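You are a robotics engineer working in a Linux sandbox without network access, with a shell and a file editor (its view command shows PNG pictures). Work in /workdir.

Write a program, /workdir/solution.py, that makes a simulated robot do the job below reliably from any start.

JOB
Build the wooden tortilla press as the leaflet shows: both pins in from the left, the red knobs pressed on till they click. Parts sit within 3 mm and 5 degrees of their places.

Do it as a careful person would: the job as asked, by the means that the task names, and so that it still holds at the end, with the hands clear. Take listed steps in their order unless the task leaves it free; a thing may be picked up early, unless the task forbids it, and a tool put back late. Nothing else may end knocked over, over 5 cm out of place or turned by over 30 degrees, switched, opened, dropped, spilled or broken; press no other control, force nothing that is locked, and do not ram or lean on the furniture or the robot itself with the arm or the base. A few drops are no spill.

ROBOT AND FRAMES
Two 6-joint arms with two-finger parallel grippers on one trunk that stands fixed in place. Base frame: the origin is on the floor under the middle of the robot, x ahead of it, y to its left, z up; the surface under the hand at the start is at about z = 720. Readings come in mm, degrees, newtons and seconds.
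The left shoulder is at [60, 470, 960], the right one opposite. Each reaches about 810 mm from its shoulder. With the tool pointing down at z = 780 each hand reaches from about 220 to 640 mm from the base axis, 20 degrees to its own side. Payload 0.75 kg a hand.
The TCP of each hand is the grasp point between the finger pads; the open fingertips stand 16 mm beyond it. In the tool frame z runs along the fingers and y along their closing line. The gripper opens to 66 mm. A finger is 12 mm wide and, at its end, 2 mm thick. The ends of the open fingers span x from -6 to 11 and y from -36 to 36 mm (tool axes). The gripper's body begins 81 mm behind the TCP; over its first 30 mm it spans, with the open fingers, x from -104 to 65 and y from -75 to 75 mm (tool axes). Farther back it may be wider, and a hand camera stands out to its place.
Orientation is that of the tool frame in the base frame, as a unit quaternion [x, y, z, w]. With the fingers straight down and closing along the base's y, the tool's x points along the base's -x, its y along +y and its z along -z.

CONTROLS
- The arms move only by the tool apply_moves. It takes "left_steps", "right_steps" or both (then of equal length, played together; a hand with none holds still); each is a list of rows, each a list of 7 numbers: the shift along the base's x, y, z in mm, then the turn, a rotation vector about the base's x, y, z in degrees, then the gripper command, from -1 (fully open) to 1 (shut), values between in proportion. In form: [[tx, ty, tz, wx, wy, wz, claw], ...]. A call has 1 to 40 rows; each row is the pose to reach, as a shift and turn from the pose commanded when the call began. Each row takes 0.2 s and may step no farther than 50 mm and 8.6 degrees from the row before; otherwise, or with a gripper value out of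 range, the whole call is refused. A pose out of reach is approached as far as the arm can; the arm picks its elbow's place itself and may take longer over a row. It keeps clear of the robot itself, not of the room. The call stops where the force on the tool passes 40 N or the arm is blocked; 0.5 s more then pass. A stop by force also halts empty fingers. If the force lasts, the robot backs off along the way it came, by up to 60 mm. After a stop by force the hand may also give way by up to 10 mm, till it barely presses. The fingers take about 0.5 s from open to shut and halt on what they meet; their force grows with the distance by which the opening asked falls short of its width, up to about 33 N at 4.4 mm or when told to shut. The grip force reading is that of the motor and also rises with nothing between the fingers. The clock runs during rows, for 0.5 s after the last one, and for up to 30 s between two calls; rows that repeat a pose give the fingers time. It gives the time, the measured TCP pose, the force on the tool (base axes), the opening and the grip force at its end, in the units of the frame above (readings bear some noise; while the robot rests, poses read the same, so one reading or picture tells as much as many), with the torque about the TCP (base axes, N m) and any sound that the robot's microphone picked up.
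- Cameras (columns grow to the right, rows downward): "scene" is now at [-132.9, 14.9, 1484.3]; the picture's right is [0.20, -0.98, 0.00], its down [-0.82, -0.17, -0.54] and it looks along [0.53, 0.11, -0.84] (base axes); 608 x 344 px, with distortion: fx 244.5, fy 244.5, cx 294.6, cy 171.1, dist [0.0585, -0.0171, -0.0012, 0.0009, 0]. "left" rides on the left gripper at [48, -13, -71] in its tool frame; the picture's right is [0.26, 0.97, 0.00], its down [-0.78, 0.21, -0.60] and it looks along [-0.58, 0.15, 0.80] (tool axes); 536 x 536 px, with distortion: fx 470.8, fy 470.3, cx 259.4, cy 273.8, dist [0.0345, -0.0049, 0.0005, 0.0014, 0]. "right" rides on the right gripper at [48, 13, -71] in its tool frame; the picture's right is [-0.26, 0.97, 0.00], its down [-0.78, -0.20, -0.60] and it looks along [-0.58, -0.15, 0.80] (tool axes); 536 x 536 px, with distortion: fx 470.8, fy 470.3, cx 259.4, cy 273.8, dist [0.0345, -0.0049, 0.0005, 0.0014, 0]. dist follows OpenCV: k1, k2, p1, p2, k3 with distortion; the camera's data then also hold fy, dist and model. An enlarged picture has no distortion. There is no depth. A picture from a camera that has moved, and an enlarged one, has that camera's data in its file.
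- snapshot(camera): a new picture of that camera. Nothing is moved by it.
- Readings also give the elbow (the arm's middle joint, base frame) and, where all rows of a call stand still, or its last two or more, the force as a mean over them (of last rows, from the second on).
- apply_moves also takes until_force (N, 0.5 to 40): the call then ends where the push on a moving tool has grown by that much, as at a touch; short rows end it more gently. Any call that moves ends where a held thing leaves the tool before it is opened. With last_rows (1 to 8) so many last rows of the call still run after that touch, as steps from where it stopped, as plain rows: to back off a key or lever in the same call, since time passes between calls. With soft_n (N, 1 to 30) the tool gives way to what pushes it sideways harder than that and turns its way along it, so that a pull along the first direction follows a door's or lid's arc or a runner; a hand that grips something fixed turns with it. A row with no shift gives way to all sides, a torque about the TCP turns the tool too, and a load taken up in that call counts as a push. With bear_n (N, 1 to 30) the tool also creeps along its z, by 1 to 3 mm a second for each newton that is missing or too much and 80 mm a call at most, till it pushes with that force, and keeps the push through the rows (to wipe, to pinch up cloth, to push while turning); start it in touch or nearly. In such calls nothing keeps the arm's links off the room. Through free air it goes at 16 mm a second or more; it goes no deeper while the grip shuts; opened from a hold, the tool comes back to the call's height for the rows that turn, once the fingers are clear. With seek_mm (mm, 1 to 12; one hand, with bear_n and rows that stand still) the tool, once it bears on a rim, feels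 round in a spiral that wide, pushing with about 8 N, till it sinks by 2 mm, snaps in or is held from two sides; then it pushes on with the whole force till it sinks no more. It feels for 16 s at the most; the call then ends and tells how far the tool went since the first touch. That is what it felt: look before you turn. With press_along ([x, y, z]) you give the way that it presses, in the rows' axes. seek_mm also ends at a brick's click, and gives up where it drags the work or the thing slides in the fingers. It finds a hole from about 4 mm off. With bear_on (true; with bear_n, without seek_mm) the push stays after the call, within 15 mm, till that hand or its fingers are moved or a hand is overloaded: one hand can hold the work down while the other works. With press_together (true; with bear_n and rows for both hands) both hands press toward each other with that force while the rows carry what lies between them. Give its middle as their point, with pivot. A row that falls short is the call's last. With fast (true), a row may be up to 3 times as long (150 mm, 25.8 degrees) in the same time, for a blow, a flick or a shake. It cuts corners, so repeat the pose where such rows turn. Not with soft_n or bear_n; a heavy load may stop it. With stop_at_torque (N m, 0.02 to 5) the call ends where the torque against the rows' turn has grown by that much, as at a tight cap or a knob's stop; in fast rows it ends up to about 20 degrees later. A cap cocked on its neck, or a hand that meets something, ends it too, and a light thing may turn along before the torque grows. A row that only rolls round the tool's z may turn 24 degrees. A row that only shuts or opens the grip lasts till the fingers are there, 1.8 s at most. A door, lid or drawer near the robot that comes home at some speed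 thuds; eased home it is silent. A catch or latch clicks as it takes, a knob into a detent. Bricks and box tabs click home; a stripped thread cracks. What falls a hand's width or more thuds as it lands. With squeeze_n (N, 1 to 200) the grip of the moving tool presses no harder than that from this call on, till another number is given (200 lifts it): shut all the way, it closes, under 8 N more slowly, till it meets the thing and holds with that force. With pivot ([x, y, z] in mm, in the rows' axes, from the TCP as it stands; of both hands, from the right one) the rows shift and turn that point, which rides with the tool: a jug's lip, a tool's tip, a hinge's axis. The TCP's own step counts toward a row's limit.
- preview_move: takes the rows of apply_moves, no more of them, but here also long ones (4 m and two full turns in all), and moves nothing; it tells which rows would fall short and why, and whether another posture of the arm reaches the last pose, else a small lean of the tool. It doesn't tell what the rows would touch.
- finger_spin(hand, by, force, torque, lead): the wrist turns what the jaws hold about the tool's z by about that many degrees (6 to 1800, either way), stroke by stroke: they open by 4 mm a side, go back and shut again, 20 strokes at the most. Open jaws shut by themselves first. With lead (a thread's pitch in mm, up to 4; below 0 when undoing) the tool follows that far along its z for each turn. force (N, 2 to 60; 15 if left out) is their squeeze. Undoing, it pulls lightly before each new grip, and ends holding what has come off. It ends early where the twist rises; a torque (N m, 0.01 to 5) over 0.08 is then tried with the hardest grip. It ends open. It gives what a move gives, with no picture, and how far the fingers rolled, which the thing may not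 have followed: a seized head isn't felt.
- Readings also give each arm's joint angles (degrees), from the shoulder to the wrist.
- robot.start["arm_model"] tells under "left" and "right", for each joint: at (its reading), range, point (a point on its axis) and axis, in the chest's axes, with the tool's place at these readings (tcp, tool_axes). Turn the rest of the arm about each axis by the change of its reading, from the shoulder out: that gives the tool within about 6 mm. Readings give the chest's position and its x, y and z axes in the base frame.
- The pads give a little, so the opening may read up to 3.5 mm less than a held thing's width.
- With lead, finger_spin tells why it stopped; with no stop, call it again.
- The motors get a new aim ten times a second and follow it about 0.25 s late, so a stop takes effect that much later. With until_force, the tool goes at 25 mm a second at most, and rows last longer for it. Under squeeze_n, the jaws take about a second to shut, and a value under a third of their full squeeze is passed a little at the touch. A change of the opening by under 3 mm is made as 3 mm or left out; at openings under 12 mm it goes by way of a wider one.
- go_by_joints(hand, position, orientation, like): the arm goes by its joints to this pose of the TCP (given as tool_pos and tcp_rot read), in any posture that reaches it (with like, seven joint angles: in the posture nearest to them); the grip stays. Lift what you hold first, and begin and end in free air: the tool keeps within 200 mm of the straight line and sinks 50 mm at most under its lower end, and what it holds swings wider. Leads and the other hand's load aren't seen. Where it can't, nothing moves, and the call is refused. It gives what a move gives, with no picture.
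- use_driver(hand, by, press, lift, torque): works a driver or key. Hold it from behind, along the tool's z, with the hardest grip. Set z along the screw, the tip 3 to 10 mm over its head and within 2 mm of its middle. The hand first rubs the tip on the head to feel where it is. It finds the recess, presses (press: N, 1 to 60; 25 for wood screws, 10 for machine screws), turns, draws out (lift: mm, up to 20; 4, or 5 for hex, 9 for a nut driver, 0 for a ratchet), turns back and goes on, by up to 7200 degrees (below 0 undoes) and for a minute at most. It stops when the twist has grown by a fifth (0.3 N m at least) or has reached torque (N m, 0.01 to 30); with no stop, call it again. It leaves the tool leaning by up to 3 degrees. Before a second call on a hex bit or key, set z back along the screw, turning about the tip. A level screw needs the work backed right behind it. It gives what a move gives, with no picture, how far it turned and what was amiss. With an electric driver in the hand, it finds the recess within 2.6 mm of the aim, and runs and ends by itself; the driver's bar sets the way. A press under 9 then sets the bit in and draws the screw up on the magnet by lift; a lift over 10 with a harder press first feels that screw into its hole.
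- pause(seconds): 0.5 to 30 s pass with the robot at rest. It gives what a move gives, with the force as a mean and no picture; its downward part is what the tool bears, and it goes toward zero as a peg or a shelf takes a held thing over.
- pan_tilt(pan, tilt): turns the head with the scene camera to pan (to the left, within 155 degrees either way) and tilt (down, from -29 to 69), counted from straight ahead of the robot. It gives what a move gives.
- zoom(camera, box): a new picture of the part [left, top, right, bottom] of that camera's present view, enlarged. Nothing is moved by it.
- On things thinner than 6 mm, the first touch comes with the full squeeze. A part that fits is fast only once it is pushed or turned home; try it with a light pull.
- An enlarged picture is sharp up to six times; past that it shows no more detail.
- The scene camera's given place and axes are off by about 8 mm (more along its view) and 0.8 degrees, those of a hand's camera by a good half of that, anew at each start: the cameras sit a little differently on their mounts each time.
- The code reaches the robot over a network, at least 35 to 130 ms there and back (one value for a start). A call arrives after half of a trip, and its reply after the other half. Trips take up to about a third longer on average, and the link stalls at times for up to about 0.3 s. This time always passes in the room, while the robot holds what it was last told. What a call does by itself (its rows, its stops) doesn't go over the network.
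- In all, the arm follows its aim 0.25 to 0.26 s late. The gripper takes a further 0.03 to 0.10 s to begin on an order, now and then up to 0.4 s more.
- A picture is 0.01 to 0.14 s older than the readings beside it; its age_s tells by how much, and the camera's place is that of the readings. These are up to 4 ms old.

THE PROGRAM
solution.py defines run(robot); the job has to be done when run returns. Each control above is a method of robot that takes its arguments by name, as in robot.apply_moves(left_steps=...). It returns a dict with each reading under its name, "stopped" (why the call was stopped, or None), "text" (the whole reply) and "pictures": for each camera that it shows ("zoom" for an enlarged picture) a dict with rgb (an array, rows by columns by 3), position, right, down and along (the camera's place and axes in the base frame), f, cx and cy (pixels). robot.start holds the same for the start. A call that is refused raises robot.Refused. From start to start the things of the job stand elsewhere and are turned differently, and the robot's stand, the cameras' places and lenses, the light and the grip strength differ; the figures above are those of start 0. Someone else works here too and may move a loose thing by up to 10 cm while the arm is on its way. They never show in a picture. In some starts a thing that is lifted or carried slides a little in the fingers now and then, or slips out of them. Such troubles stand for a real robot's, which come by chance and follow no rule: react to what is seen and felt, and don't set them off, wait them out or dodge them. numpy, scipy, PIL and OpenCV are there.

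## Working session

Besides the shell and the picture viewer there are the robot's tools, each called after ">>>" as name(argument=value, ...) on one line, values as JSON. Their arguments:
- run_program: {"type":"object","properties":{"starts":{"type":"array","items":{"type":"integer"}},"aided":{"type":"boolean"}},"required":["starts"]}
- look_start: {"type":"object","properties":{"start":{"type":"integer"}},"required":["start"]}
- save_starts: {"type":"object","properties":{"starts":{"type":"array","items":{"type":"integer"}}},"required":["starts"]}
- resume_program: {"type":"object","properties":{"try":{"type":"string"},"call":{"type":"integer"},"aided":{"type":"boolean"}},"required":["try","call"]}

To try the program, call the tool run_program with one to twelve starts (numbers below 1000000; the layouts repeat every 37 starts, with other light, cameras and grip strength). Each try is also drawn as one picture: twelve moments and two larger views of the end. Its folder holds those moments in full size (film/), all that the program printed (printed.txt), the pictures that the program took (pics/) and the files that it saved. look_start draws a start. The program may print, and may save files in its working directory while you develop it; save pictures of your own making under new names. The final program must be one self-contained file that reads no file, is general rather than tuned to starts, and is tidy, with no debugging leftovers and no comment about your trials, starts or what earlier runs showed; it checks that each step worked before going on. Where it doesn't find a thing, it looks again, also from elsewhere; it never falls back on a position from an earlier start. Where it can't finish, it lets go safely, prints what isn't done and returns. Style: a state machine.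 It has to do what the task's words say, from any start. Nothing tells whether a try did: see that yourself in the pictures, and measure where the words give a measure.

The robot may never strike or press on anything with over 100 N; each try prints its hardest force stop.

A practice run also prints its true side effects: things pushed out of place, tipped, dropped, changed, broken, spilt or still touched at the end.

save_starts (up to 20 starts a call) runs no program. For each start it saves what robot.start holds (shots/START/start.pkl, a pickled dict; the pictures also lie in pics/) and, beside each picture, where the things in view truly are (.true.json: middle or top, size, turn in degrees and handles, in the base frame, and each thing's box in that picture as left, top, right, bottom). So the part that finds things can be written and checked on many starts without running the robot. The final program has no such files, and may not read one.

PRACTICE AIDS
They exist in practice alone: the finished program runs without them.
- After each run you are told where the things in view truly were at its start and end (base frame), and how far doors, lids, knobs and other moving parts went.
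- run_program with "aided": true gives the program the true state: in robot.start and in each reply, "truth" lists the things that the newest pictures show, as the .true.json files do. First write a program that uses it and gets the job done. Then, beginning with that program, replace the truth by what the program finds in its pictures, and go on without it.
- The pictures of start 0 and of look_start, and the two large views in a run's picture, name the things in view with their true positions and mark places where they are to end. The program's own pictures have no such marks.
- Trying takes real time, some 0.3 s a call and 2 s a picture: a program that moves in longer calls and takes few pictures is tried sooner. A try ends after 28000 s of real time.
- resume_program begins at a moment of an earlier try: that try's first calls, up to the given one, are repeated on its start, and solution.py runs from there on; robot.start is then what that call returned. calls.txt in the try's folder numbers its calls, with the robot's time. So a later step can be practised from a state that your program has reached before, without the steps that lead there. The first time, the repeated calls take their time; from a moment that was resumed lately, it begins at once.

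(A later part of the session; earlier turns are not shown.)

```bash
cd /workdir; ls; wc -l src/*.py; ls runs | tail -5; cat dev/cfg.py; cat dev/res.sh; cat dev/build.sh
```

```text
R.pkl
R2.pkl
R3.pkl
__pycache__
dev
m.png
m0.png
m1.png
m2.png
m3.png
mont.py
pics
runs
shots
solution.py
src
start0
t1.py
t2.py
t3.py
tab.py
   148 src/a_geometry.py
   239 src/b_shapes.py
   344 src/c_vision.py
    79 src/d_search.py
   443 src/e_robot.py
   170 src/f_bench.py
   182 src/g_grasps.py
   686 src/h_job.py
    64 src/z_dev.py
  2355 total
019_start1
020_start1
021_start1
022_start1
023_start1
_CFG['stop'] = lambda s, name: (s.attempts.get((s.state, s.step), 0) > 3 and name not in ('next_step', 'return_base')) or (False)
_CFG['resume'] = '/workdir/runs/019_start1/st/state0430_mate.pkl'
def _fix(job):
    for p in job.placed.values(): p.local = p.local @ min(SYMMETRIES[p.kind], key=lambda S: length(turn_of(p.local @ S)))
_CFG['fix'] = _fix
#!/bin/bash
# res.sh RUN CALL_STATE [stop-expression] [fix-body]
cd /workdir; f=$(ls /workdir/runs/$(printf %03d $1)_*/st/state$2*.pkl | head -1); echo $f
cat > dev/cfg.py <<EOT
_CFG['stop'] = lambda s, name: (s.attempts.get((s.state, s.step), 0) > 3 and name not in ('next_step', 'return_base')) or (${3:-False})
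_CFG['resume'] = '$f'
def _fix(job):
    ${4:-pass}
_CFG['fix'] = _fix
EOT
dev/build.sh dev/x4.py dev/cfg.py
#!/bin/bash
# build.sh extra.py : sections + harness + an experiment
cd /workdir; cat src/[a-y]_*.py src/z_dev.py "$@" > solution.py; python3 -m py_compile solution.py && wc -l solution.py
```

```bash
cd /workdir; cat src/h_job.py
```

```text
# ------------------------------------------------------------------------------------------------ the leaflet

class Mating(NamedTuple):
    """How a kind of part goes to its seat, in the base's axes."""
    hand: str  # the arm that usually does it
    way: np.ndarray  # the direction in which the part goes home
    nose: np.ndarray  # the point of the part that has to be right
    gates: list  # offsets from the seat, in free air, at which the part is lined up
    stages: list  # distances from the seat, in touch, at which the progress is checked
    stride: float = 25  # the longest push, which also limits the force where the part sticks
    slack: float = 1.5  # how far short of its seat the part may be let go


MATINGS = {"block": Mating("left", -Z, -TENON * Z, [36 * Z, 18 * Z], [8, 0]),
           "post": Mating("left", -Z, -TENON * Z, [36 * Z, 18 * Z], [8, 0]),
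           "lid": Mating("right", -Z, LID_HOLE, [12 * X + 97 * Z, 50 * Z], [30, 19, 5, 0]),
           "bar": Mating("left", -Z, 0 * Z, [32 * Z, 13 * Z], [3, 0]),
           "lever": Mating("right", -Z, LEVER_HOLE, [52 * Z, 32 * Z], [20, 5, 0]),
           "pin": Mating("left", -Y, -PIN_LENGTH * Y, [125 * Y, 103 * Y], [80, 52, 19, 0], 9.5, 6),
           "knob": Mating("right", Y, 0 * Y, [-33 * Y, -15 * Y], [5])}
# These parts lie flat on what is under them, and nothing but their pin fixes them lengthwise.
SLIDING = ("lid", "lever")
# How far a seated part may give when it is touched: blocks and posts rock in their mortises.
PLAY = {**dict.fromkeys(("block", "post"), spread((0.15, 0.15, 0.25), (1.0, 0.6, 0.5))),
        **dict.fromkeys(SLIDING, spread((0.4, 0.3, 0.02), (0.02, 0.02, 0.2))),
        "bar": spread(0.12, 0.2), "pin": spread((0.15, 0.4, 0.15), 0.1), "knob": spread(0.12, 0.25)}
# The point of a part that later parts have to meet.
MEETINGS = {"block": BLOCK_HOLE, "post": POST_HOLE, "lid": np.array([-25.0, 0, 38]), "lever": LEVER_HOLE, "pin": -PIN_LENGTH * Y}


class Step(NamedTuple):
    """A step of the leaflet: where the part's origin belongs in the base's axes, and the steps whose parts guide it."""
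    name: str
    kind: str
    place: tuple
    guides: tuple = ()


STEPS = [RIGHT_BLOCK := Step("right hinge block", "block", (100, -31.5, 0)),
         LEFT_BLOCK := Step("left hinge block", "block", (100, 31.5, 0)),
         RIGHT_POST := Step("right lever post", "post", (-100, -27.5, 0)),
         LEFT_POST := Step("left lever post", "post", (-100, 27.5, 0)),
         LID := Step("lid", "lid", (15.8, 0, 0), (RIGHT_BLOCK, LEFT_BLOCK)),
         HINGE_PIN := Step("hinge pin", "pin", (100, 42.5, 28.2), (LEFT_BLOCK, LID, RIGHT_BLOCK)),
         Step("hinge knob", "knob", (100, -44.7, 28.2), (HINGE_PIN,)),
         Step("pressure bar", "bar", (-9.3, 0, 45.2), (LID,)),
         LEVER := Step("lever", "lever", (1, 0, 64.2), (RIGHT_POST, LEFT_POST)),
         LEVER_PIN := Step("lever pin", "pin", (-100, 42.5, 64.5), (LEFT_POST, LEVER, RIGHT_POST)),
         Step("lever knob", "knob", (-100, -44.7, 64.5), (LEVER_PIN,))]


# ------------------------------------------------------------------------------------------------ the job

DRAWN_EDGE = 255.0  # the base's near edge comes this far toward the robot
ATTEMPTS = 8


class State(enum.Enum):
    SURVEY = enum.auto()
    DRAW_BASE = enum.auto()
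    NEXT_STEP = enum.auto()
    PICK = enum.auto()
    SET_ASIDE = enum.auto()
    MATE = enum.auto()
    PUSH_HOME = enum.auto()
    RETURN_BASE = enum.auto()
    LET_GO = enum.auto()
    REPORT = enum.auto()
    DONE = enum.auto()


class Job:
    """The state machine. Each state is a method that does its work, checks it, and names the next state."""

    def __init__(self, robot):
        self.rig = Rig(robot)
        self.bench, self.belief = Bench(self.rig), self.rig.belief
        self.base = self.bench.base
        self.state, self.step, self.arm = State.SURVEY, STEPS[0], self.rig.left
        self.placed, self.clicked, self.attempts = {}, set(), {}
        self.eyes, self.exits = [], {}

    def run(self):
        # For each state: its work, the state to go on with after trouble, and the one to go on with when it is given up.
        table = {State.SURVEY: (self.survey, State.SURVEY, State.REPORT),
                 State.DRAW_BASE: (self.draw_base, State.DRAW_BASE, State.RETURN_BASE),
                 State.NEXT_STEP: (self.next_step, State.NEXT_STEP, State.LET_GO),
                 State.PICK: (self.pick, State.NEXT_STEP, State.LET_GO),
                 State.SET_ASIDE: (self.set_aside, State.NEXT_STEP, State.LET_GO),
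                 State.MATE: (self.mate, State.NEXT_STEP, State.LET_GO),
                 State.PUSH_HOME: (self.push_home, State.NEXT_STEP, State.LET_GO),
                 State.LET_GO: (self.let_go, State.LET_GO, State.RETURN_BASE),
                 State.RETURN_BASE: (self.return_base, State.RETURN_BASE, State.REPORT),
                 State.REPORT: (self.report, State.REPORT, State.DONE)}
        while self.state is not State.DONE:
            work, retry, give_up = table[self.state]
            key = (self.state, self.step)
            self.attempts[key] = self.attempts.get(key, 0) + 1
            if self.attempts[key] > ATTEMPTS * (3 if self.state is State.NEXT_STEP else 1):
                self.state = give_up
                continue
            try:
                self.state = work()
            except (Trouble, self.rig.robot.Refused) as trouble:
                print(f"{self.state.name.lower()} ({self.step.name}): {trouble}")
                self.state = retry
            self.withdraw()

    # ---------------------------------------------------------------- looking

    def look(self, at, arms=None, width=260):
        """Looks at a spot with the head and with the hands. Gives the views and the share of each body's edges found."""
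        arms = self.eyes if arms is None else arms
        views = [self.rig.shoot(arm, at, width) for arm in (None, *arms)]
        return views, self.rig.look(views, self.bench.things + [finger for arm in arms if arm.gap > 15 for finger in arm.fingers])

    def loosen_press(self, moved):
        self.belief.loosen(self.base, moved * spread((1, 1, 0.15), (0.1, 0.2, 0.4)))
        for part in self.placed.values():
            self.belief.loosen(part, moved * PLAY[part.kind])

    def look_at_base(self, at, moved):
        """Looks at a spot of the press, which may have been moved by some millimetres."""
        self.loosen_press(moved)
        saved = self.belief.save()
        views, shares = self.look(at, width=300)
        if shares.get(self.base, 1) < 0.75:
            self.belief.restore(saved)
            shares = self.bench.find_base(views)
        for part in self.placed.values():
            if shares.get(part, 1) < 0.45:
                self.belief.loosen(part, spread(1.5, 1.5))
        return views, shares

    def watch(self, moved):
        """Looks at the part in the working hand and at what lies round it. Tells whether it is still held as it was."""
        arm, part = self.arm, self.arm.held
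        self.check_hold(arm)
        before = part.local
        self.belief.loosen(part, (0.4 + moved) * spread((0.5, 0.1, 0.5), (0.15, 0.8, 0.15)), arm.pose)
        views, shares = self.look_at_base(carry(part.pose, MATINGS[part.kind].nose), moved)
        if shares.get(part, 0) < 0.3 and not self.bench.find_in_hand(arm, views):
            raise Trouble(f"the {part.kind} is not to be seen in the hand")
        distance, angle = mismatch(part.kind, before, part.local)
        return distance < 6 and angle < 7

    def check_hold(self, arm):
        if arm.held and abs(arm.gap + 1.5 - arm.grasp.width) > 4.5:
            part, arm.held = arm.held, None
            self.belief.put(part, self.bench.board, part.pose, spread(1, 1))
            part.known = False
            raise Trouble(f"the {part.kind} has slipped from the fingers")

    def search(self, parts, centre, radius, sights):
        """Looks at a region from one side after another, till the parts are found."""
        arm = self.rig.left if centre[1] > self.bench.board.at[1] else self.rig.right
        self.rig.park(self.rig.other(arm))
        for forward_share, inward_share in sights:
            if (T := self.rig.vantage(arm, centre, (forward_share, -inward_share * arm.side, -1), 380)) is None:
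                continue
            self.rig.travel(arm, T)
            views, _ = self.look(centre, [arm], 350)
            self.find(parts, views, centre, radius)
            if all(part.known for part in parts):
                return

    def find(self, parts, views, centre, radius):
        for part in parts:
            part.known = part.known or self.bench.find_in_stock(part, views)
        for part in parts:
            part.known = part.known or self.bench.find(part, views, centre, radius)

    def follow_up(self, views, shares):
        """Searches for loose parts that are not where they were. Tells whether all is as it was."""
        same = True
        for part in self.bench.parts:
            if shares.get(part, 1) < 0.25 and part.root is self.rig.room and part not in self.placed.values():
                before, part.known = part.pose, False
                if not self.bench.choose(part, views, [(before, spread(3, 3), pose(part.middle))], part.parent, 0.3):
                    self.bench.find(part, views, part.middle, 125)
                same = same and part.known and mismatch(part.kind, before, part.pose) < (4, 5)
        return same

    def locate(self):
        """The parts that could serve the present step; if none is known, they are searched for."""
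        parts = [part for part in self.bench.parts if part.kind == self.step.kind and part not in self.placed.values()]
        mating, seat, board = MATINGS[self.step.kind], self.seat(self.step), self.bench.board.pose
        lost = [part for part in parts if not part.known]
        if lost and length(lost[0].middle - carry(seat, SHAPES[self.step.kind].middle)) < length(mating.gates[0]) + 30:
            views, _ = self.look_at_base(seat[:3, 3], 1)
            guesses = [(seat @ pose(-depth * mating.way), spread(3, 3), seat) for depth in range(0, int(length(mating.gates[-1])), 8)]
            self.bench.choose(lost[0], views, guesses, self.base, 0.35)
        regions = [*(part.middle * (1, 1, 0) + board[2, 3] * Z for part in lost),
                   *carry(board, [(20, 330, 10), (0, -220, 10), (-200, 170, 0), (-200, -170, 0), (-60, 0, 20), (-190, 400, 0), (-190, -400, 0)])]
        for k, centre in enumerate(regions):
            if any(part.known for part in parts) and (k >= len(lost) or all(part.known for part in parts)):
                break
            self.search(parts, centre, 170, [(0.45, 0.35), (0.1, 0.7)])
        near = [part for part in parts if part.known and mismatch(part.kind, part.pose, seat)[0] < 30]
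        return near or [part for part in parts if part.known]

    # ---------------------------------------------------------------- seats

    def seat(self, step, guides=None):
        """The pose that a step's part should have, given where the parts that guide it truly are."""
        offset, guides = np.zeros(3), guides or step.guides
        for guide in guides:
            offset += (carry(self.placed[guide].local, MEETINGS[guide.kind]) - MEETINGS[guide.kind] - guide.place) / len(guides)
        return self.base.pose @ pose(step.place + offset * (1, step.kind != "pin", 1))

    def misfit(self, step, part):
        """How far a part is short of its seat, how far its nose is beside it, and by how much the part is turned."""
        mating, seat = MATINGS[step.kind], self.seat(step)
        points = np.array([SHAPES[step.kind].middle, mating.nose])
        middle, nose = points - carry(inv(seat) @ part.pose, points)
        return middle @ mating.way, length(np.cross(nose, mating.way)), mismatch(part.kind, part.pose, seat)[1]

    def sits(self, step, tolerance):
        short, aside, angle = self.misfit(step, self.placed[step])
        if step.kind in ("pin", "knob"):
            return abs(short) < tolerance and aside < 6 and (step.kind == "pin" or step in self.clicked)
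        return abs(short) < tolerance and aside < tolerance and angle < 4.5

    def thread(self, step, pin, on, doubt):
        """Notes that a pin lies in its holes and has gone further by `on`; only its depth is in much doubt."""
        T = self.seat(step) @ pose((self.misfit(step, pin)[0] - on) * Y - 0.5 * Z)
        self.belief.put(pin, self.base, T, spread((0.5, doubt, 0.4), 0.4), T @ pose(-42.5 * Y))

    def gates(self):
        return [self.base.pose[:3, :3] @ gate for gate in MATINGS[self.step.kind].gates]

    def way(self, kind):
        return self.base.pose[:3, :3] @ MATINGS[kind].way

    # ---------------------------------------------------------------- getting clear

    def withdraw(self, *arms):
        """Takes hands out of tight places by the ways noted for them, opening those that hold nothing."""
        for arm in arms or list(self.exits):
            opening, poses = self.exits.pop(arm, (None, []))
            try:
                self.check_hold(arm)
            except Trouble as trouble:
                print(trouble)
            try:
                if opening and not arm.held and arm.opening < opening - 1:
                    self.rig.grip(arm, opening)
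                if poses:
                    self.rig.follow(arm, *poses, step=8)
            except (Trouble, self.rig.robot.Refused) as trouble:
                print(f"drawing back: {trouble}")

    def release(self, stance, part, parent):
        """Lets go of a part, draws back, and looks where the part has come to rest."""
        arm = stance.arm
        back = standoff(part.kind, inv(part.pose) @ arm.pose)
        if arm.held:
            self.belief.put(part, parent, part.pose, spread(1.0, 1.5), pose(part.middle))
        arm.held, self.exits[arm] = None, (stance.opening, [arm.pose @ pose(-back * Z)])
        self.withdraw(arm)
        views, shares = self.look_at_base(part.middle, 0.5)
        if shares.get(part, 0) < 0.3 and not self.bench.choose(part, views, [(part.pose, spread(4, 5), pose(part.middle))], parent, 0.3):
            part.known = False
            raise Trouble(f"the {part.kind} is not where it was let go")

    def set_fingers(self, contacts, way, ahead=0 * X, keep_off=()):
        """Sets shut fingers on bodies; `contacts` gives each arm's body and a point in that body's axes."""
        relative = {}
        for arm, (body, point) in contacts.items():
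            T = touching(self.rig, arm, body, carry(body.pose, point), way, ahead, keep_off)
            relative[arm], arm.opening = inv(body.pose) @ T, 0
            self.rig.travel(arm, shifted(T, 45 * Z - 7 * way))
            self.eyes = [*dict.fromkeys([*self.eyes, arm])]
        self.look_at_base(np.mean([carry(body.pose, point) for body, point in contacts.values()], axis=0), 0.3)
        for arm, (body, _) in contacts.items():
< truncated lines 278-398 >
...    options.append((*planner.direct(picks, places, mating.nose, self.way(part.kind)), part))
                if arms is not usual:
                    cost, pick, _ = planner.staged(picks.values(), places.values())
                    options.append((cost + 3, pick, part))
            cost, stance, part = min(options, key=lambda option: option[0])
            if cost < 12:
                break
        if cost == np.inf:
            raise Trouble(f"no grasp suits the {self.step.kind}")
        return part, stance

    def pick(self):
        """Takes the step's part and lifts it."""
        rig, parts = self.rig, self.locate()
        if not parts:
            raise Trouble(f"no {self.step.kind} is to be found")
        part, stance = self.plan(parts)
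        planned, arm = part.pose, stance.arm
        relative = inv(planned) @ stance.tool
        back = pose(-standoff(part.kind, relative) * Z)
        rig.park(rig.other(arm))
        self.arm, self.eyes, arm.opening = arm, [arm], stance.opening
        rig.travel(arm, stance.tool @ back)
        self.belief.loosen(part, spread((0.7, 0.7, 0.1), (0.1, 0.1, 1)), pose(part.middle))
        views, shares = self.look(part.middle, width=300)
        if not self.follow_up(views, shares) or mismatch(part.kind, planned, part.pose)[0] > 8:
            return State.PICK
        T = part.pose @ relative
        self.exits[arm] = (stance.opening, [T @ back])
        rig.settle(arm, T @ back, tolerance=1.5, way=T[:3, 2])
        rig.follow(arm, T @ pose(-3 * Z), step=7)
        rig.settle(arm, T)
        rig.grip(arm, 0)
        if abs(arm.gap + 1.5 - stance.grasp.width) > 4.5:
            raise Trouble(f"the fingers have missed the {part.kind}")
        self.take(part, stance.grasp.pose)
        arm.grasp = stance.grasp
        arm.unsettle(1)
        self.exits[arm] = (stance.opening, [shifted(arm.pose, lift) for lift in LIFTS[::-1]])
        self.withdraw()
        return State.MATE if arm.held else State.NEXT_STEP

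    def take(self, part, grasp):
        """Notes that the working hand holds a part, with the tool at about this pose in the part's axes."""
        arm = self.arm
        self.belief.put(part, arm.tool, arm.pose @ inv(grasp), spread((1.8, 0.3, 1.8), (0.7, 2.5, 0.7)), arm.pose @ pose(8 * Z))
        arm.held = part

    def held_grasp(self):
        return Grasp(inv(self.arm.held.local), self.arm.grasp.width)

    def set_aside(self):
        """Sets the held part down on the table, in a pose from which a better grasp can be had."""
        rig, arm, part = self.rig, self.arm, self.arm.held
        planner = Planner(rig, self.bench, part)
        places = planner.stances(rig.arms, self.seat(self.step), self.gates()) if part.kind == self.step.kind else {}
        hold = [Stance(0.0, arm, self.held_grasp(), part.pose, arm.pose, 0.0)]
        rest = planner.staged(hold, places.values())[2] or planner.staged(hold, [])[2]
        if rest is None:
            raise Trouble(f"there is no place to set the {part.kind} down")
        rig.park(rig.other(arm))
        self.eyes, spot = [arm], inv(self.bench.board.pose) @ rest.part
        rig.travel(arm, shifted(rest.tool, LIFTS[0]))
        for height in (LIFTS[0], 10 * Z):
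            rig.settle(arm, shifted(self.bench.board.pose @ spot, height) @ inv(part.local), tolerance=1.5)
            self.watch(0)
        self.exits[arm] = (rest.opening, [shifted(arm.pose, 30 * Z)])
        rig.press({arm: (shifted(self.bench.board.pose @ spot, -3 * Z) @ inv(part.local), FINGERTIP, -Z)}, 0, 2)
        self.release(rest, part, self.bench.board)
        return State.NEXT_STEP

    def mate(self):
        """Carries the held part to its seat, lines it up, presses it in by stages and lets go."""
        rig, step, arm, part = self.rig, self.step, self.arm, self.arm.held
        mating, self.eyes = MATINGS[step.kind], [arm]
        rig.park(rig.other(arm))
        self.watch(0)
        stance = Planner(rig, self.bench, part).stance(arm, self.held_grasp(), self.seat(step), self.gates(), least=0.2)
        if stance is None:
            return State.SET_ASIDE
        self.take(part, inv(self.seat(step)) @ stance.tool)

        def goal(offset):
            """The tool's pose, the nose and the way. A pin is steered by the hole that it has to enter next."""
            ahead = step.guides[np.digitize(offset[1], (79, 51))] if step.kind == "pin" else None
            T = self.seat(step, ahead and [ahead]) @ pose(offset) @ inv(part.local)
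            return T, carry(part.local, mating.nose), self.way(step.kind)

        if step.kind == "knob":
            self.touch_pin(step.guides[0])
        if step.kind == "pin":
            self.back_upright(step, stance)
        rig.travel(arm, goal(mating.gates[0])[0])
        for gate in mating.gates:
            for _ in range(4):
                T, nose, way = goal(gate)
                rig.settle(arm, T, nose, 2.5 if gate is mating.gates[0] else 1.0, way)
                self.exits[arm] = (stance.opening, [goal(mating.gates[0])[0]])
                if not self.watch(0):
                    return State.MATE
                if apart(T, goal(gate)[0])[0] < (8 if gate is mating.gates[0] else 2.0):
                    break
        T, nose, way = goal(mating.gates[-1])
        rig.settle(arm, T, nose, 0.6, way)
        rig.heard = ""
        for depth in mating.stages:
            self.exits[arm] = (stance.opening, [goal(gate)[0] for gate in mating.gates[::-1]])
            self.insert(goal, depth)
            if depth and step.kind in SLIDING:
                rig.settle(arm, *goal(depth * Z)[:2], 0.6, way if depth > 25 else self.way("pin"), free=False)
        if step.kind == "knob":
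            self.snap_knob(lambda: goal(0 * Z))
        if step.kind in SLIDING:
            self.trim(stance)
        if step.kind == "pin":
            self.thread(step, part, 0, 1)
            arm.held = None
        self.release(stance, part, self.placed[step.guides[0]] if step.kind == "knob" else self.base)
        self.placed[step] = part
        if step.kind == "knob":
            self.push_pin(step.guides[0])
        return State.NEXT_STEP

    def insert(self, goal, depth):
        """Presses the held part on to a stage. Where it sticks, it is eased back, lined up again and rubbed round."""
        rig, arm, mating = self.rig, self.arm, MATINGS[self.step.kind]
        for radius in (0, 0, 2, 3.5):
            if radius:
                _, nose, way = goal(0 * Z)
                rig.move({arm: arm.circling(nose, way, radius)}, {arm: (nose, 4 * way)})
            short = self.misfit(self.step, arm.held)[0]
            for stop in np.linspace(short, depth, 2 + int(max(short - depth, 0) / mating.stride))[1:]:
                if rig.press({arm: goal(-stop * mating.way)}, 1, 4) > 3:
                    break
            if not self.watch(1):
                raise Trouble(f"the {self.step.kind} has shifted in the fingers")
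            short = self.misfit(self.step, arm.held)[0]
            if short < depth + (2.5 if depth else mating.slack):
                return
            T, nose, way = goal(-(short + 1.5) * mating.way)
            rig.move({arm: arm.correction(T, nose, 0.6)}, {arm: (nose, 0 * Z)})
        raise Trouble(f"the {self.step.kind} does not go in")

    def trim(self, stance):
        """Lets the part lie, looks whether its hole lines up, and slides it along with a fresh pinch till it does."""
        rig, arm, part = self.rig, self.arm, self.arm.held
        offset, arm.held = inv(self.seat(self.step)) @ part.pose, None
        for _ in range(4):
            flat = self.seat(self.step) @ pose(offset[:3, 3] * (1, 1, 0), turn_of(offset) * Z)
            self.belief.put(part, self.base, flat, spread((2, 1, 0.15), (0.1, 0.1, 0.8)))
            rig.grip(arm, stance.opening)
            self.look_at_base(carry(part.pose, MATINGS[part.kind].nose), 0.5)
            offset = inv(self.seat(self.step)) @ part.pose
            if abs(offset[0, 3]) < 0.8:
                return
            rig.settle(arm, shifted(part.pose @ stance.grasp.pose, 1.5 * Z))
            rig.grip(arm, 0)
            rig.settle(arm, shifted(arm.pose, -offset[0, 3] * self.base.pose[:3, 0]), tolerance=0.3, free=False)
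            offset[0, 3] = 0
        self.belief.loosen(part, spread((2, 1, 0), (0, 0, 0.8)))

    def back_upright(self, step, stance):
        """Sets the right fingers against the top of the block or post that a pin enters last, so that it cannot tip."""
        upright = self.placed[step.guides[-1]]
        point = MEETINGS[upright.kind] + (0, SHAPES[upright.kind].skin[:, 1].min(), 10)
        left_hand = [(kind, stance.tool @ T) for kind, T in hand_pieces("left", stance.opening)]
        self.set_fingers({self.rig.right: (upright, point)}, -self.way("pin"), keep_off=left_hand)
        self.loosen_press(1)
        self.eyes = [self.arm]

    def touch_pin(self, step):
        """Sets the left fingers on a pin's head and pushes the pin home; they stay there."""
        self.set_fingers({self.rig.left: (self.placed[step], PIN_HEAD * Y)}, self.way("pin"))
        self.push_pin(step)

    def push_pin(self, step):
        """Pushes a pin home with the left fingers, which are on its head."""
        pin, way, arm = self.placed[step], self.way("pin"), self.rig.left
        for _ in range(8):
            short = self.misfit(step, pin)[0]
            if short < 1.3:
                return
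            made = self.shove({arm: min(short, 15) * way}, way, 5)[arm] @ way
            self.thread(step, pin, made, 1 + abs(made) / 3)
            self.look_at_base(pin.at, 1.5)
        raise Trouble("the pin does not go home")

    def snap_knob(self, goal):
        """Presses knob and pin together, harder and harder, till the knob is heard to take."""
        rig, left, right = self.rig, self.rig.left, self.rig.right
        backing, way = left.q, self.way("knob")
        for force in (4, 9, 14, 18, 22, 26, 30, 34):
            T, nose, _ = goal()
            done = rig.move({right: right.correction(T, nose, 3), left: [backing]}, {right: (nose, force * way), left: (FINGERTIP, -force * way)})
            if "snap" in rig.heard or "click" in rig.heard:
                self.clicked.add(self.step)
            if self.step in self.clicked or not done:
                break
        rig.move({right: [right.q], left: [left.q]}, {right: (), left: ()})
        self.belief.loosen(self.placed[self.step.guides[0]], spread((0.2, 1.5, 0.2), 0.2))

    def push_home(self):
        """Pushes a pin, or a knob on its pin, the rest of the way with shut fingers."""
        step, part, right = self.step, self.placed[self.step], self.rig.right
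        self.rig.park(right)
        self.touch_pin(step if step.kind == "pin" else step.guides[0])
        if step.kind == "knob" and step not in self.clicked:
            self.rig.heard = ""
            self.set_fingers({right: (part, -KNOB_LENGTH * Y)}, self.way("knob"))
            T = shifted(right.pose, self.misfit(step, part)[0] * self.way("knob"))
            self.snap_knob(lambda: (T, FINGERTIP, None))
            self.belief.loosen(part, spread((0.3, 3, 0.3), 1))
            self.withdraw(right)
            self.look_at_base(part.at, 1)
            self.push_pin(step.guides[0])
        return State.NEXT_STEP

    def let_go(self):
        """The job cannot be finished: what the hands hold is set down."""
        self.arm = next((arm for arm in self.rig.arms if arm.held), None)
        if self.arm is None:
            return State.RETURN_BASE
        self.set_aside()
        return State.LET_GO

    def return_base(self):
        """Slides the base home with two fingertips on its near face, and nudges it sideways where the brackets catch it."""
        rig, bench = self.rig, self.bench
        self.eyes = []
        for arm in rig.arms:
            rig.park(arm)
        self.look_at_base(self.base.at, 0.5)
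        near, far = bench.base_ends
        if bench.along > -2.5 and near[2] < 2.5:
            return State.REPORT
        if bench.along > -4 and abs(near[1]) > 0.6:
            return self.nudge_base(0)
        if -37 < bench.along < -26 and abs(far[1]) > 0.8:
            return self.nudge_base(1)
        points = {arm: np.array([-120, 78 * arm.side, -11]) for arm in rig.arms}
        self.set_fingers({arm: (self.base, point) for arm, point in points.items()}, X, -bench.along * X)
        self.eyes = []
        for stop in (-185, -150, -100, -72, -50, -34, -17, 1.5):
            if stop < bench.along + 6:
                continue
            near, far = bench.base_ends
            near, far = (end[1] - np.clip(end[1], *np.array([-0.2, 0.2]) * (stop - bench.along)) for end in (near, far))
            target = bench.board.pose @ pose((stop, (near + far) / 2, 0), (far - near) / 240 / DEGREE * Z) @ pose(-stop * X) @ resting_base(min(stop, -2))
            target = shifted(target, max(stop + 2, 0) * X)
            moves = {arm: carry(target, point) - carry(self.base.pose, point) for arm, point in points.items()}
            lacking = np.mean([moves[arm] - made for arm, made in self.shove(moves, X, 8).items()], axis=0)
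            self.belief.put(self.base, bench.board, shifted(target, -lacking[0] * X), spread((2, 2, 2), (0.5, 1.5, 1)))
            self.look_at_base(self.base.at, 0)
            if bench.along < stop - 5 or (stop == -34 and abs(bench.base_ends[1, 1]) > 0.8):
                break
        self.belief.loosen(self.base, spread((1, 1, 2), (0.5, 1, 0.5)))
        return State.RETURN_BASE

    def nudge_base(self, end):
        """Pushes the base's near (0) or far (1) end sideways on to the middle line."""
        side = np.sign(self.bench.base_ends[end, 1])
        arm, way = self.rig.left if side > 0 else self.rig.right, -side * Y
        self.set_fingers({arm: (self.base, ((-60, 55)[end], 85 * side, -13))}, way)
        for _ in range(5):
            error = self.bench.base_ends[end, 1] * side
            if error < 0.45:
                break
            self.shove({arm: 0.75 * error * way}, way, 10)
            self.belief.loosen(self.base, spread((0.3, 0.5 + error / 2, 1.5), (0.5, 0.7, 0.2 + error / 8)))
            self.look_at_base(self.base.at, 0)
        return State.RETURN_BASE

    def report(self):
        """Takes the hands clear, has a last look, and says what is not done."""
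        for arm in self.rig.arms:
            self.rig.park(arm)
        for part in self.placed.values():
            self.belief.loosen(part, spread(0.4, 0.4))
        self.eyes = []
        self.look_at_base(self.base.at, 0.5)
        undone = [step.name for step in STEPS if step not in self.placed or not self.sits(step, 3.0)]
        if self.bench.along < -3 or self.bench.base_ends[0, 2] > 3:
            undone.append("base back in its brackets")
        print("Not done: " + ", ".join(undone) if undone else "The tortilla press is built.")
        return State.DONE


def run(robot):
    Job(robot).run()
```

```bash
cd /workdir; sed -n 275,402p src/h_job.py
```

```text
            self.eyes = [*dict.fromkeys([*self.eyes, arm])]
        self.look_at_base(np.mean([carry(body.pose, point) for body, point in contacts.values()], axis=0), 0.3)
        for arm, (body, _) in contacts.items():
            T = body.pose @ relative[arm]
            self.exits[arm] = (None, [shifted(T, -6 * way), shifted(T, 45 * Z - 7 * way)])
            self.rig.follow(arm, shifted(T, -6 * way), step=8)
            self.rig.settle(arm, shifted(T, -5 * way), way=way)
        self.look_at_base(np.mean([carry(body.pose, point) for body, point in contacts.values()], axis=0), 0.3)
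        self.rig.press({arm: (body.pose @ relative[arm], FINGERTIP, way) for arm, (body, _) in contacts.items()}, 0, 1)

    def shove(self, moves, way, most):
        """Pushes on with the fingers that are set, each by its shift. Gives the shifts that were made."""
        before = {arm: carry(arm.pose, FINGERTIP) for arm in moves}
        self.rig.press({arm: (shifted(arm.pose, by), FINGERTIP, way) for arm, by in moves.items()}, most / 3, most, 0.5)
        for arm in moves:
            self.exits[arm] = (None, [shifted(arm.pose, -6 * way), shifted(arm.pose, 45 * Z - 7 * way)])
        return {arm: carry(arm.pose, FINGERTIP) - before[arm] for arm in moves}

    # ---------------------------------------------------------------- the states

    def survey(self):
        """Finds the board and the parts, and how the cameras sit on the hands."""
        rig, bench = self.rig, self.bench
        attempt = self.attempts[self.state, self.step] - 1
        for arm in rig.arms:
            rig.anchor(arm)
        rig.move({arm: arm.swing(arm.q, inverse(arm.side, PARK[arm.name])) for arm in rig.arms})
        rig.turn_head((0, 10, -10)[attempt % 3], 52 - 3 * (attempt // 3))
        if self.look(bench.board.at, [], 650)[1].get(bench.board, 0) < 0.4:
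            raise Trouble("the board is not to be seen")
        views = [rig.shoot(None, carry(bench.board.pose, (0, -230, 10)), 330)]
        for arm in rig.arms:
            T = rig.vantage(arm, carry(bench.board.pose, (-20, 160 * arm.side, 10)), (0.5, -0.4 * arm.side, -1), 360)
            rig.travel(arm, T if T is not None else PARK[arm.name])
        for arm in rig.arms:
            views.append(rig.shoot(arm))
            if not rig.fit_camera_mount(arm, views[-1]):
                print(f"the {arm.name} camera does not show its fingers well")
        rig.look(views, bench.things + rig.left.fingers + rig.right.fingers)
        for side, centre in ((-1, (0, -230, 10)), (1, (20, 340, 20))):
            parts = [part for part in bench.parts if SIDES[MATINGS[part.kind].hand] == side]
            for part in parts:
                part.known = part.known or (side < 0 and bench.find_in_stock(part, views))
            if not all(part.known for part in parts):
                self.search(parts, carry(bench.board.pose, centre), 185, [(0.45, 0.35), (0.7, 0.1), (0.15, 0.7)])
        return State.DRAW_BASE

    def draw_base(self):
        """Pinches the wall between a near mortise and the base's edge, lifts it over the brackets and draws it near."""
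        rig, bench, board = self.rig, self.bench, self.bench.board
        goal = DRAWN_EDGE + 120 - board.at[0]
        if bench.along < goal + 15:
            return State.NEXT_STEP
        options = []
        for arm, lean in itertools.product(rig.arms, (0, 4, 8, 12, 17)):
            wall, rotation = np.array([-113.75, (28 - lean / 6) * arm.side, -9.5]), pointing(-90 * arm.side, lean)
            grasp = shifted(rotation, wall - carry(rotation, FINGERTIP))
            options.append((arm.strain(self.base.pose @ grasp) + lean / 12, arm, wall, grasp))
        _, arm, wall, grasp = min(options, key=lambda option: option[0])
        rig.park(rig.other(arm))
        self.eyes, arm.opening = [arm], 21.5
        rig.travel(arm, self.base.pose @ shifted(grasp, 45 * Z))
        for height in (45, 16):
            rig.settle(arm, self.base.pose @ shifted(grasp, height * Z), tolerance=1.5)
            self.look_at_base(carry(self.base.pose, wall), 0)
        rig.settle(arm, self.base.pose @ shifted(grasp, 13 * Z), tolerance=0.7, way=Z)
        self.exits[arm] = (21.5, [shifted(arm.pose, 25 * Z)])
        if rig.press({arm: (self.base.pose @ grasp, FINGERTIP, -Z)}, 0, 2) > 3:
            raise Trouble("the finger does not go into the mortise")
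        rig.grip(arm, 0)
        if not 8 < arm.gap < 16:
            raise Trouble("the fingers have missed the base")
        level, poses = board.at[2] + BRACKET_HEIGHT + BASE_THICKNESS + wall[2], []
        for along in np.linspace(min(bench.along, -2), goal, 12):
            spot = carry(board.pose @ resting_base(along), wall)
            height = max(spot[2] + np.interp(along, (-112, 0), (1, 5)), level)
            poses.append(pose(np.r_[spot[:2], height], 1.5 * Y) @ shifted(grasp, -wall))
        try:
            start = carry(arm.pose, FINGERTIP)
            lift = (carry(poses[0], FINGERTIP) - start) * Z + X
            if rig.press({arm: (shifted(arm.pose, lift), FINGERTIP, Z)}, 3, 6, 2) > 3.5:
                spot = start
            else:
                rig.move({arm: arm.line(*poses[1:], step=7)}, {arm: (FINGERTIP, 2 * Z - 2 * X)})
                spot = carry(board.pose @ resting_base(carry(inv(board.pose) @ arm.pose, FINGERTIP)[0] + 116), wall)
            rig.press({arm: (shifted(arm.pose, (spot - carry(arm.pose, FINGERTIP)) * Z), FINGERTIP, -Z)}, -2, 1, 2)
        finally:
            self.exits[arm] = (21.5, [shifted(arm.pose, 14 * Z), shifted(arm.pose, (10, 0, 50))])
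            tip = carry(inv(board.pose) @ arm.pose, FINGERTIP)
            T = shifted(board.pose @ resting_base(tip[0] + 116), (tip[1] - wall[1]) * Y)
            self.belief.put(self.base, board, T, spread((3, 3, 1), (0.5, 1, 2)))
        self.withdraw()
        self.look_at_base(self.base.at, 0)
        return State.DRAW_BASE

    def next_step(self):
        """Goes through the leaflet to the first step that is not done. The latest part must suit the one to come."""
        self.eyes = []
        for step in STEPS:
            self.step = step
            if step not in self.placed:
                self.arm = next((arm for arm in self.rig.arms if arm.held and arm.held.kind == step.kind), None)
                return State.MATE if self.arm else State.PICK
            latest = step == list(self.placed)[-1]
            if not self.sits(step, 2.8):
                if step.kind in ("pin", "knob") and self.misfit(step, self.placed[step])[1] < 6:
                    return State.PUSH_HOME
                if latest:
                    del self.placed[step]
                    return State.NEXT_STEP
        return State.RETURN_BASE

    def plan(self, parts):
        """The part to take and the stance in which to take it: straight to its seat if that is easy, else by a rest."""
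        mating, options = MATINGS[self.step.kind], []
        usual = [arm for arm in self.rig.arms if arm.name == mating.hand and not arm.held]
        for arms in (usual, [arm for arm in self.rig.arms if not arm.held]):
            for part in parts:
                planner = Planner(self.rig, self.bench, part)
                stocked = any(length(part.at - carry(self.bench.board.pose, place)) < 5 for place in STOCK[part.kind])
                fixed = part.parent is self.base or (stocked and part.kind in ("block", "post", "pin", "knob"))
                picks = planner.stances(arms, part.pose, LIFTS, SKEWS[:1] if fixed else SKEWS, least=0.6)
                places = planner.stances(arms, self.seat(self.step), self.gates())
                options.append((*planner.direct(picks, places, mating.nose, self.way(part.kind)), part))
                if arms is not usual:
                    cost, pick, _ = planner.staged(picks.values(), places.values())
                    options.append((cost + 3, pick, part))
            cost, stance, part = min(options, key=lambda option: option[0])
```

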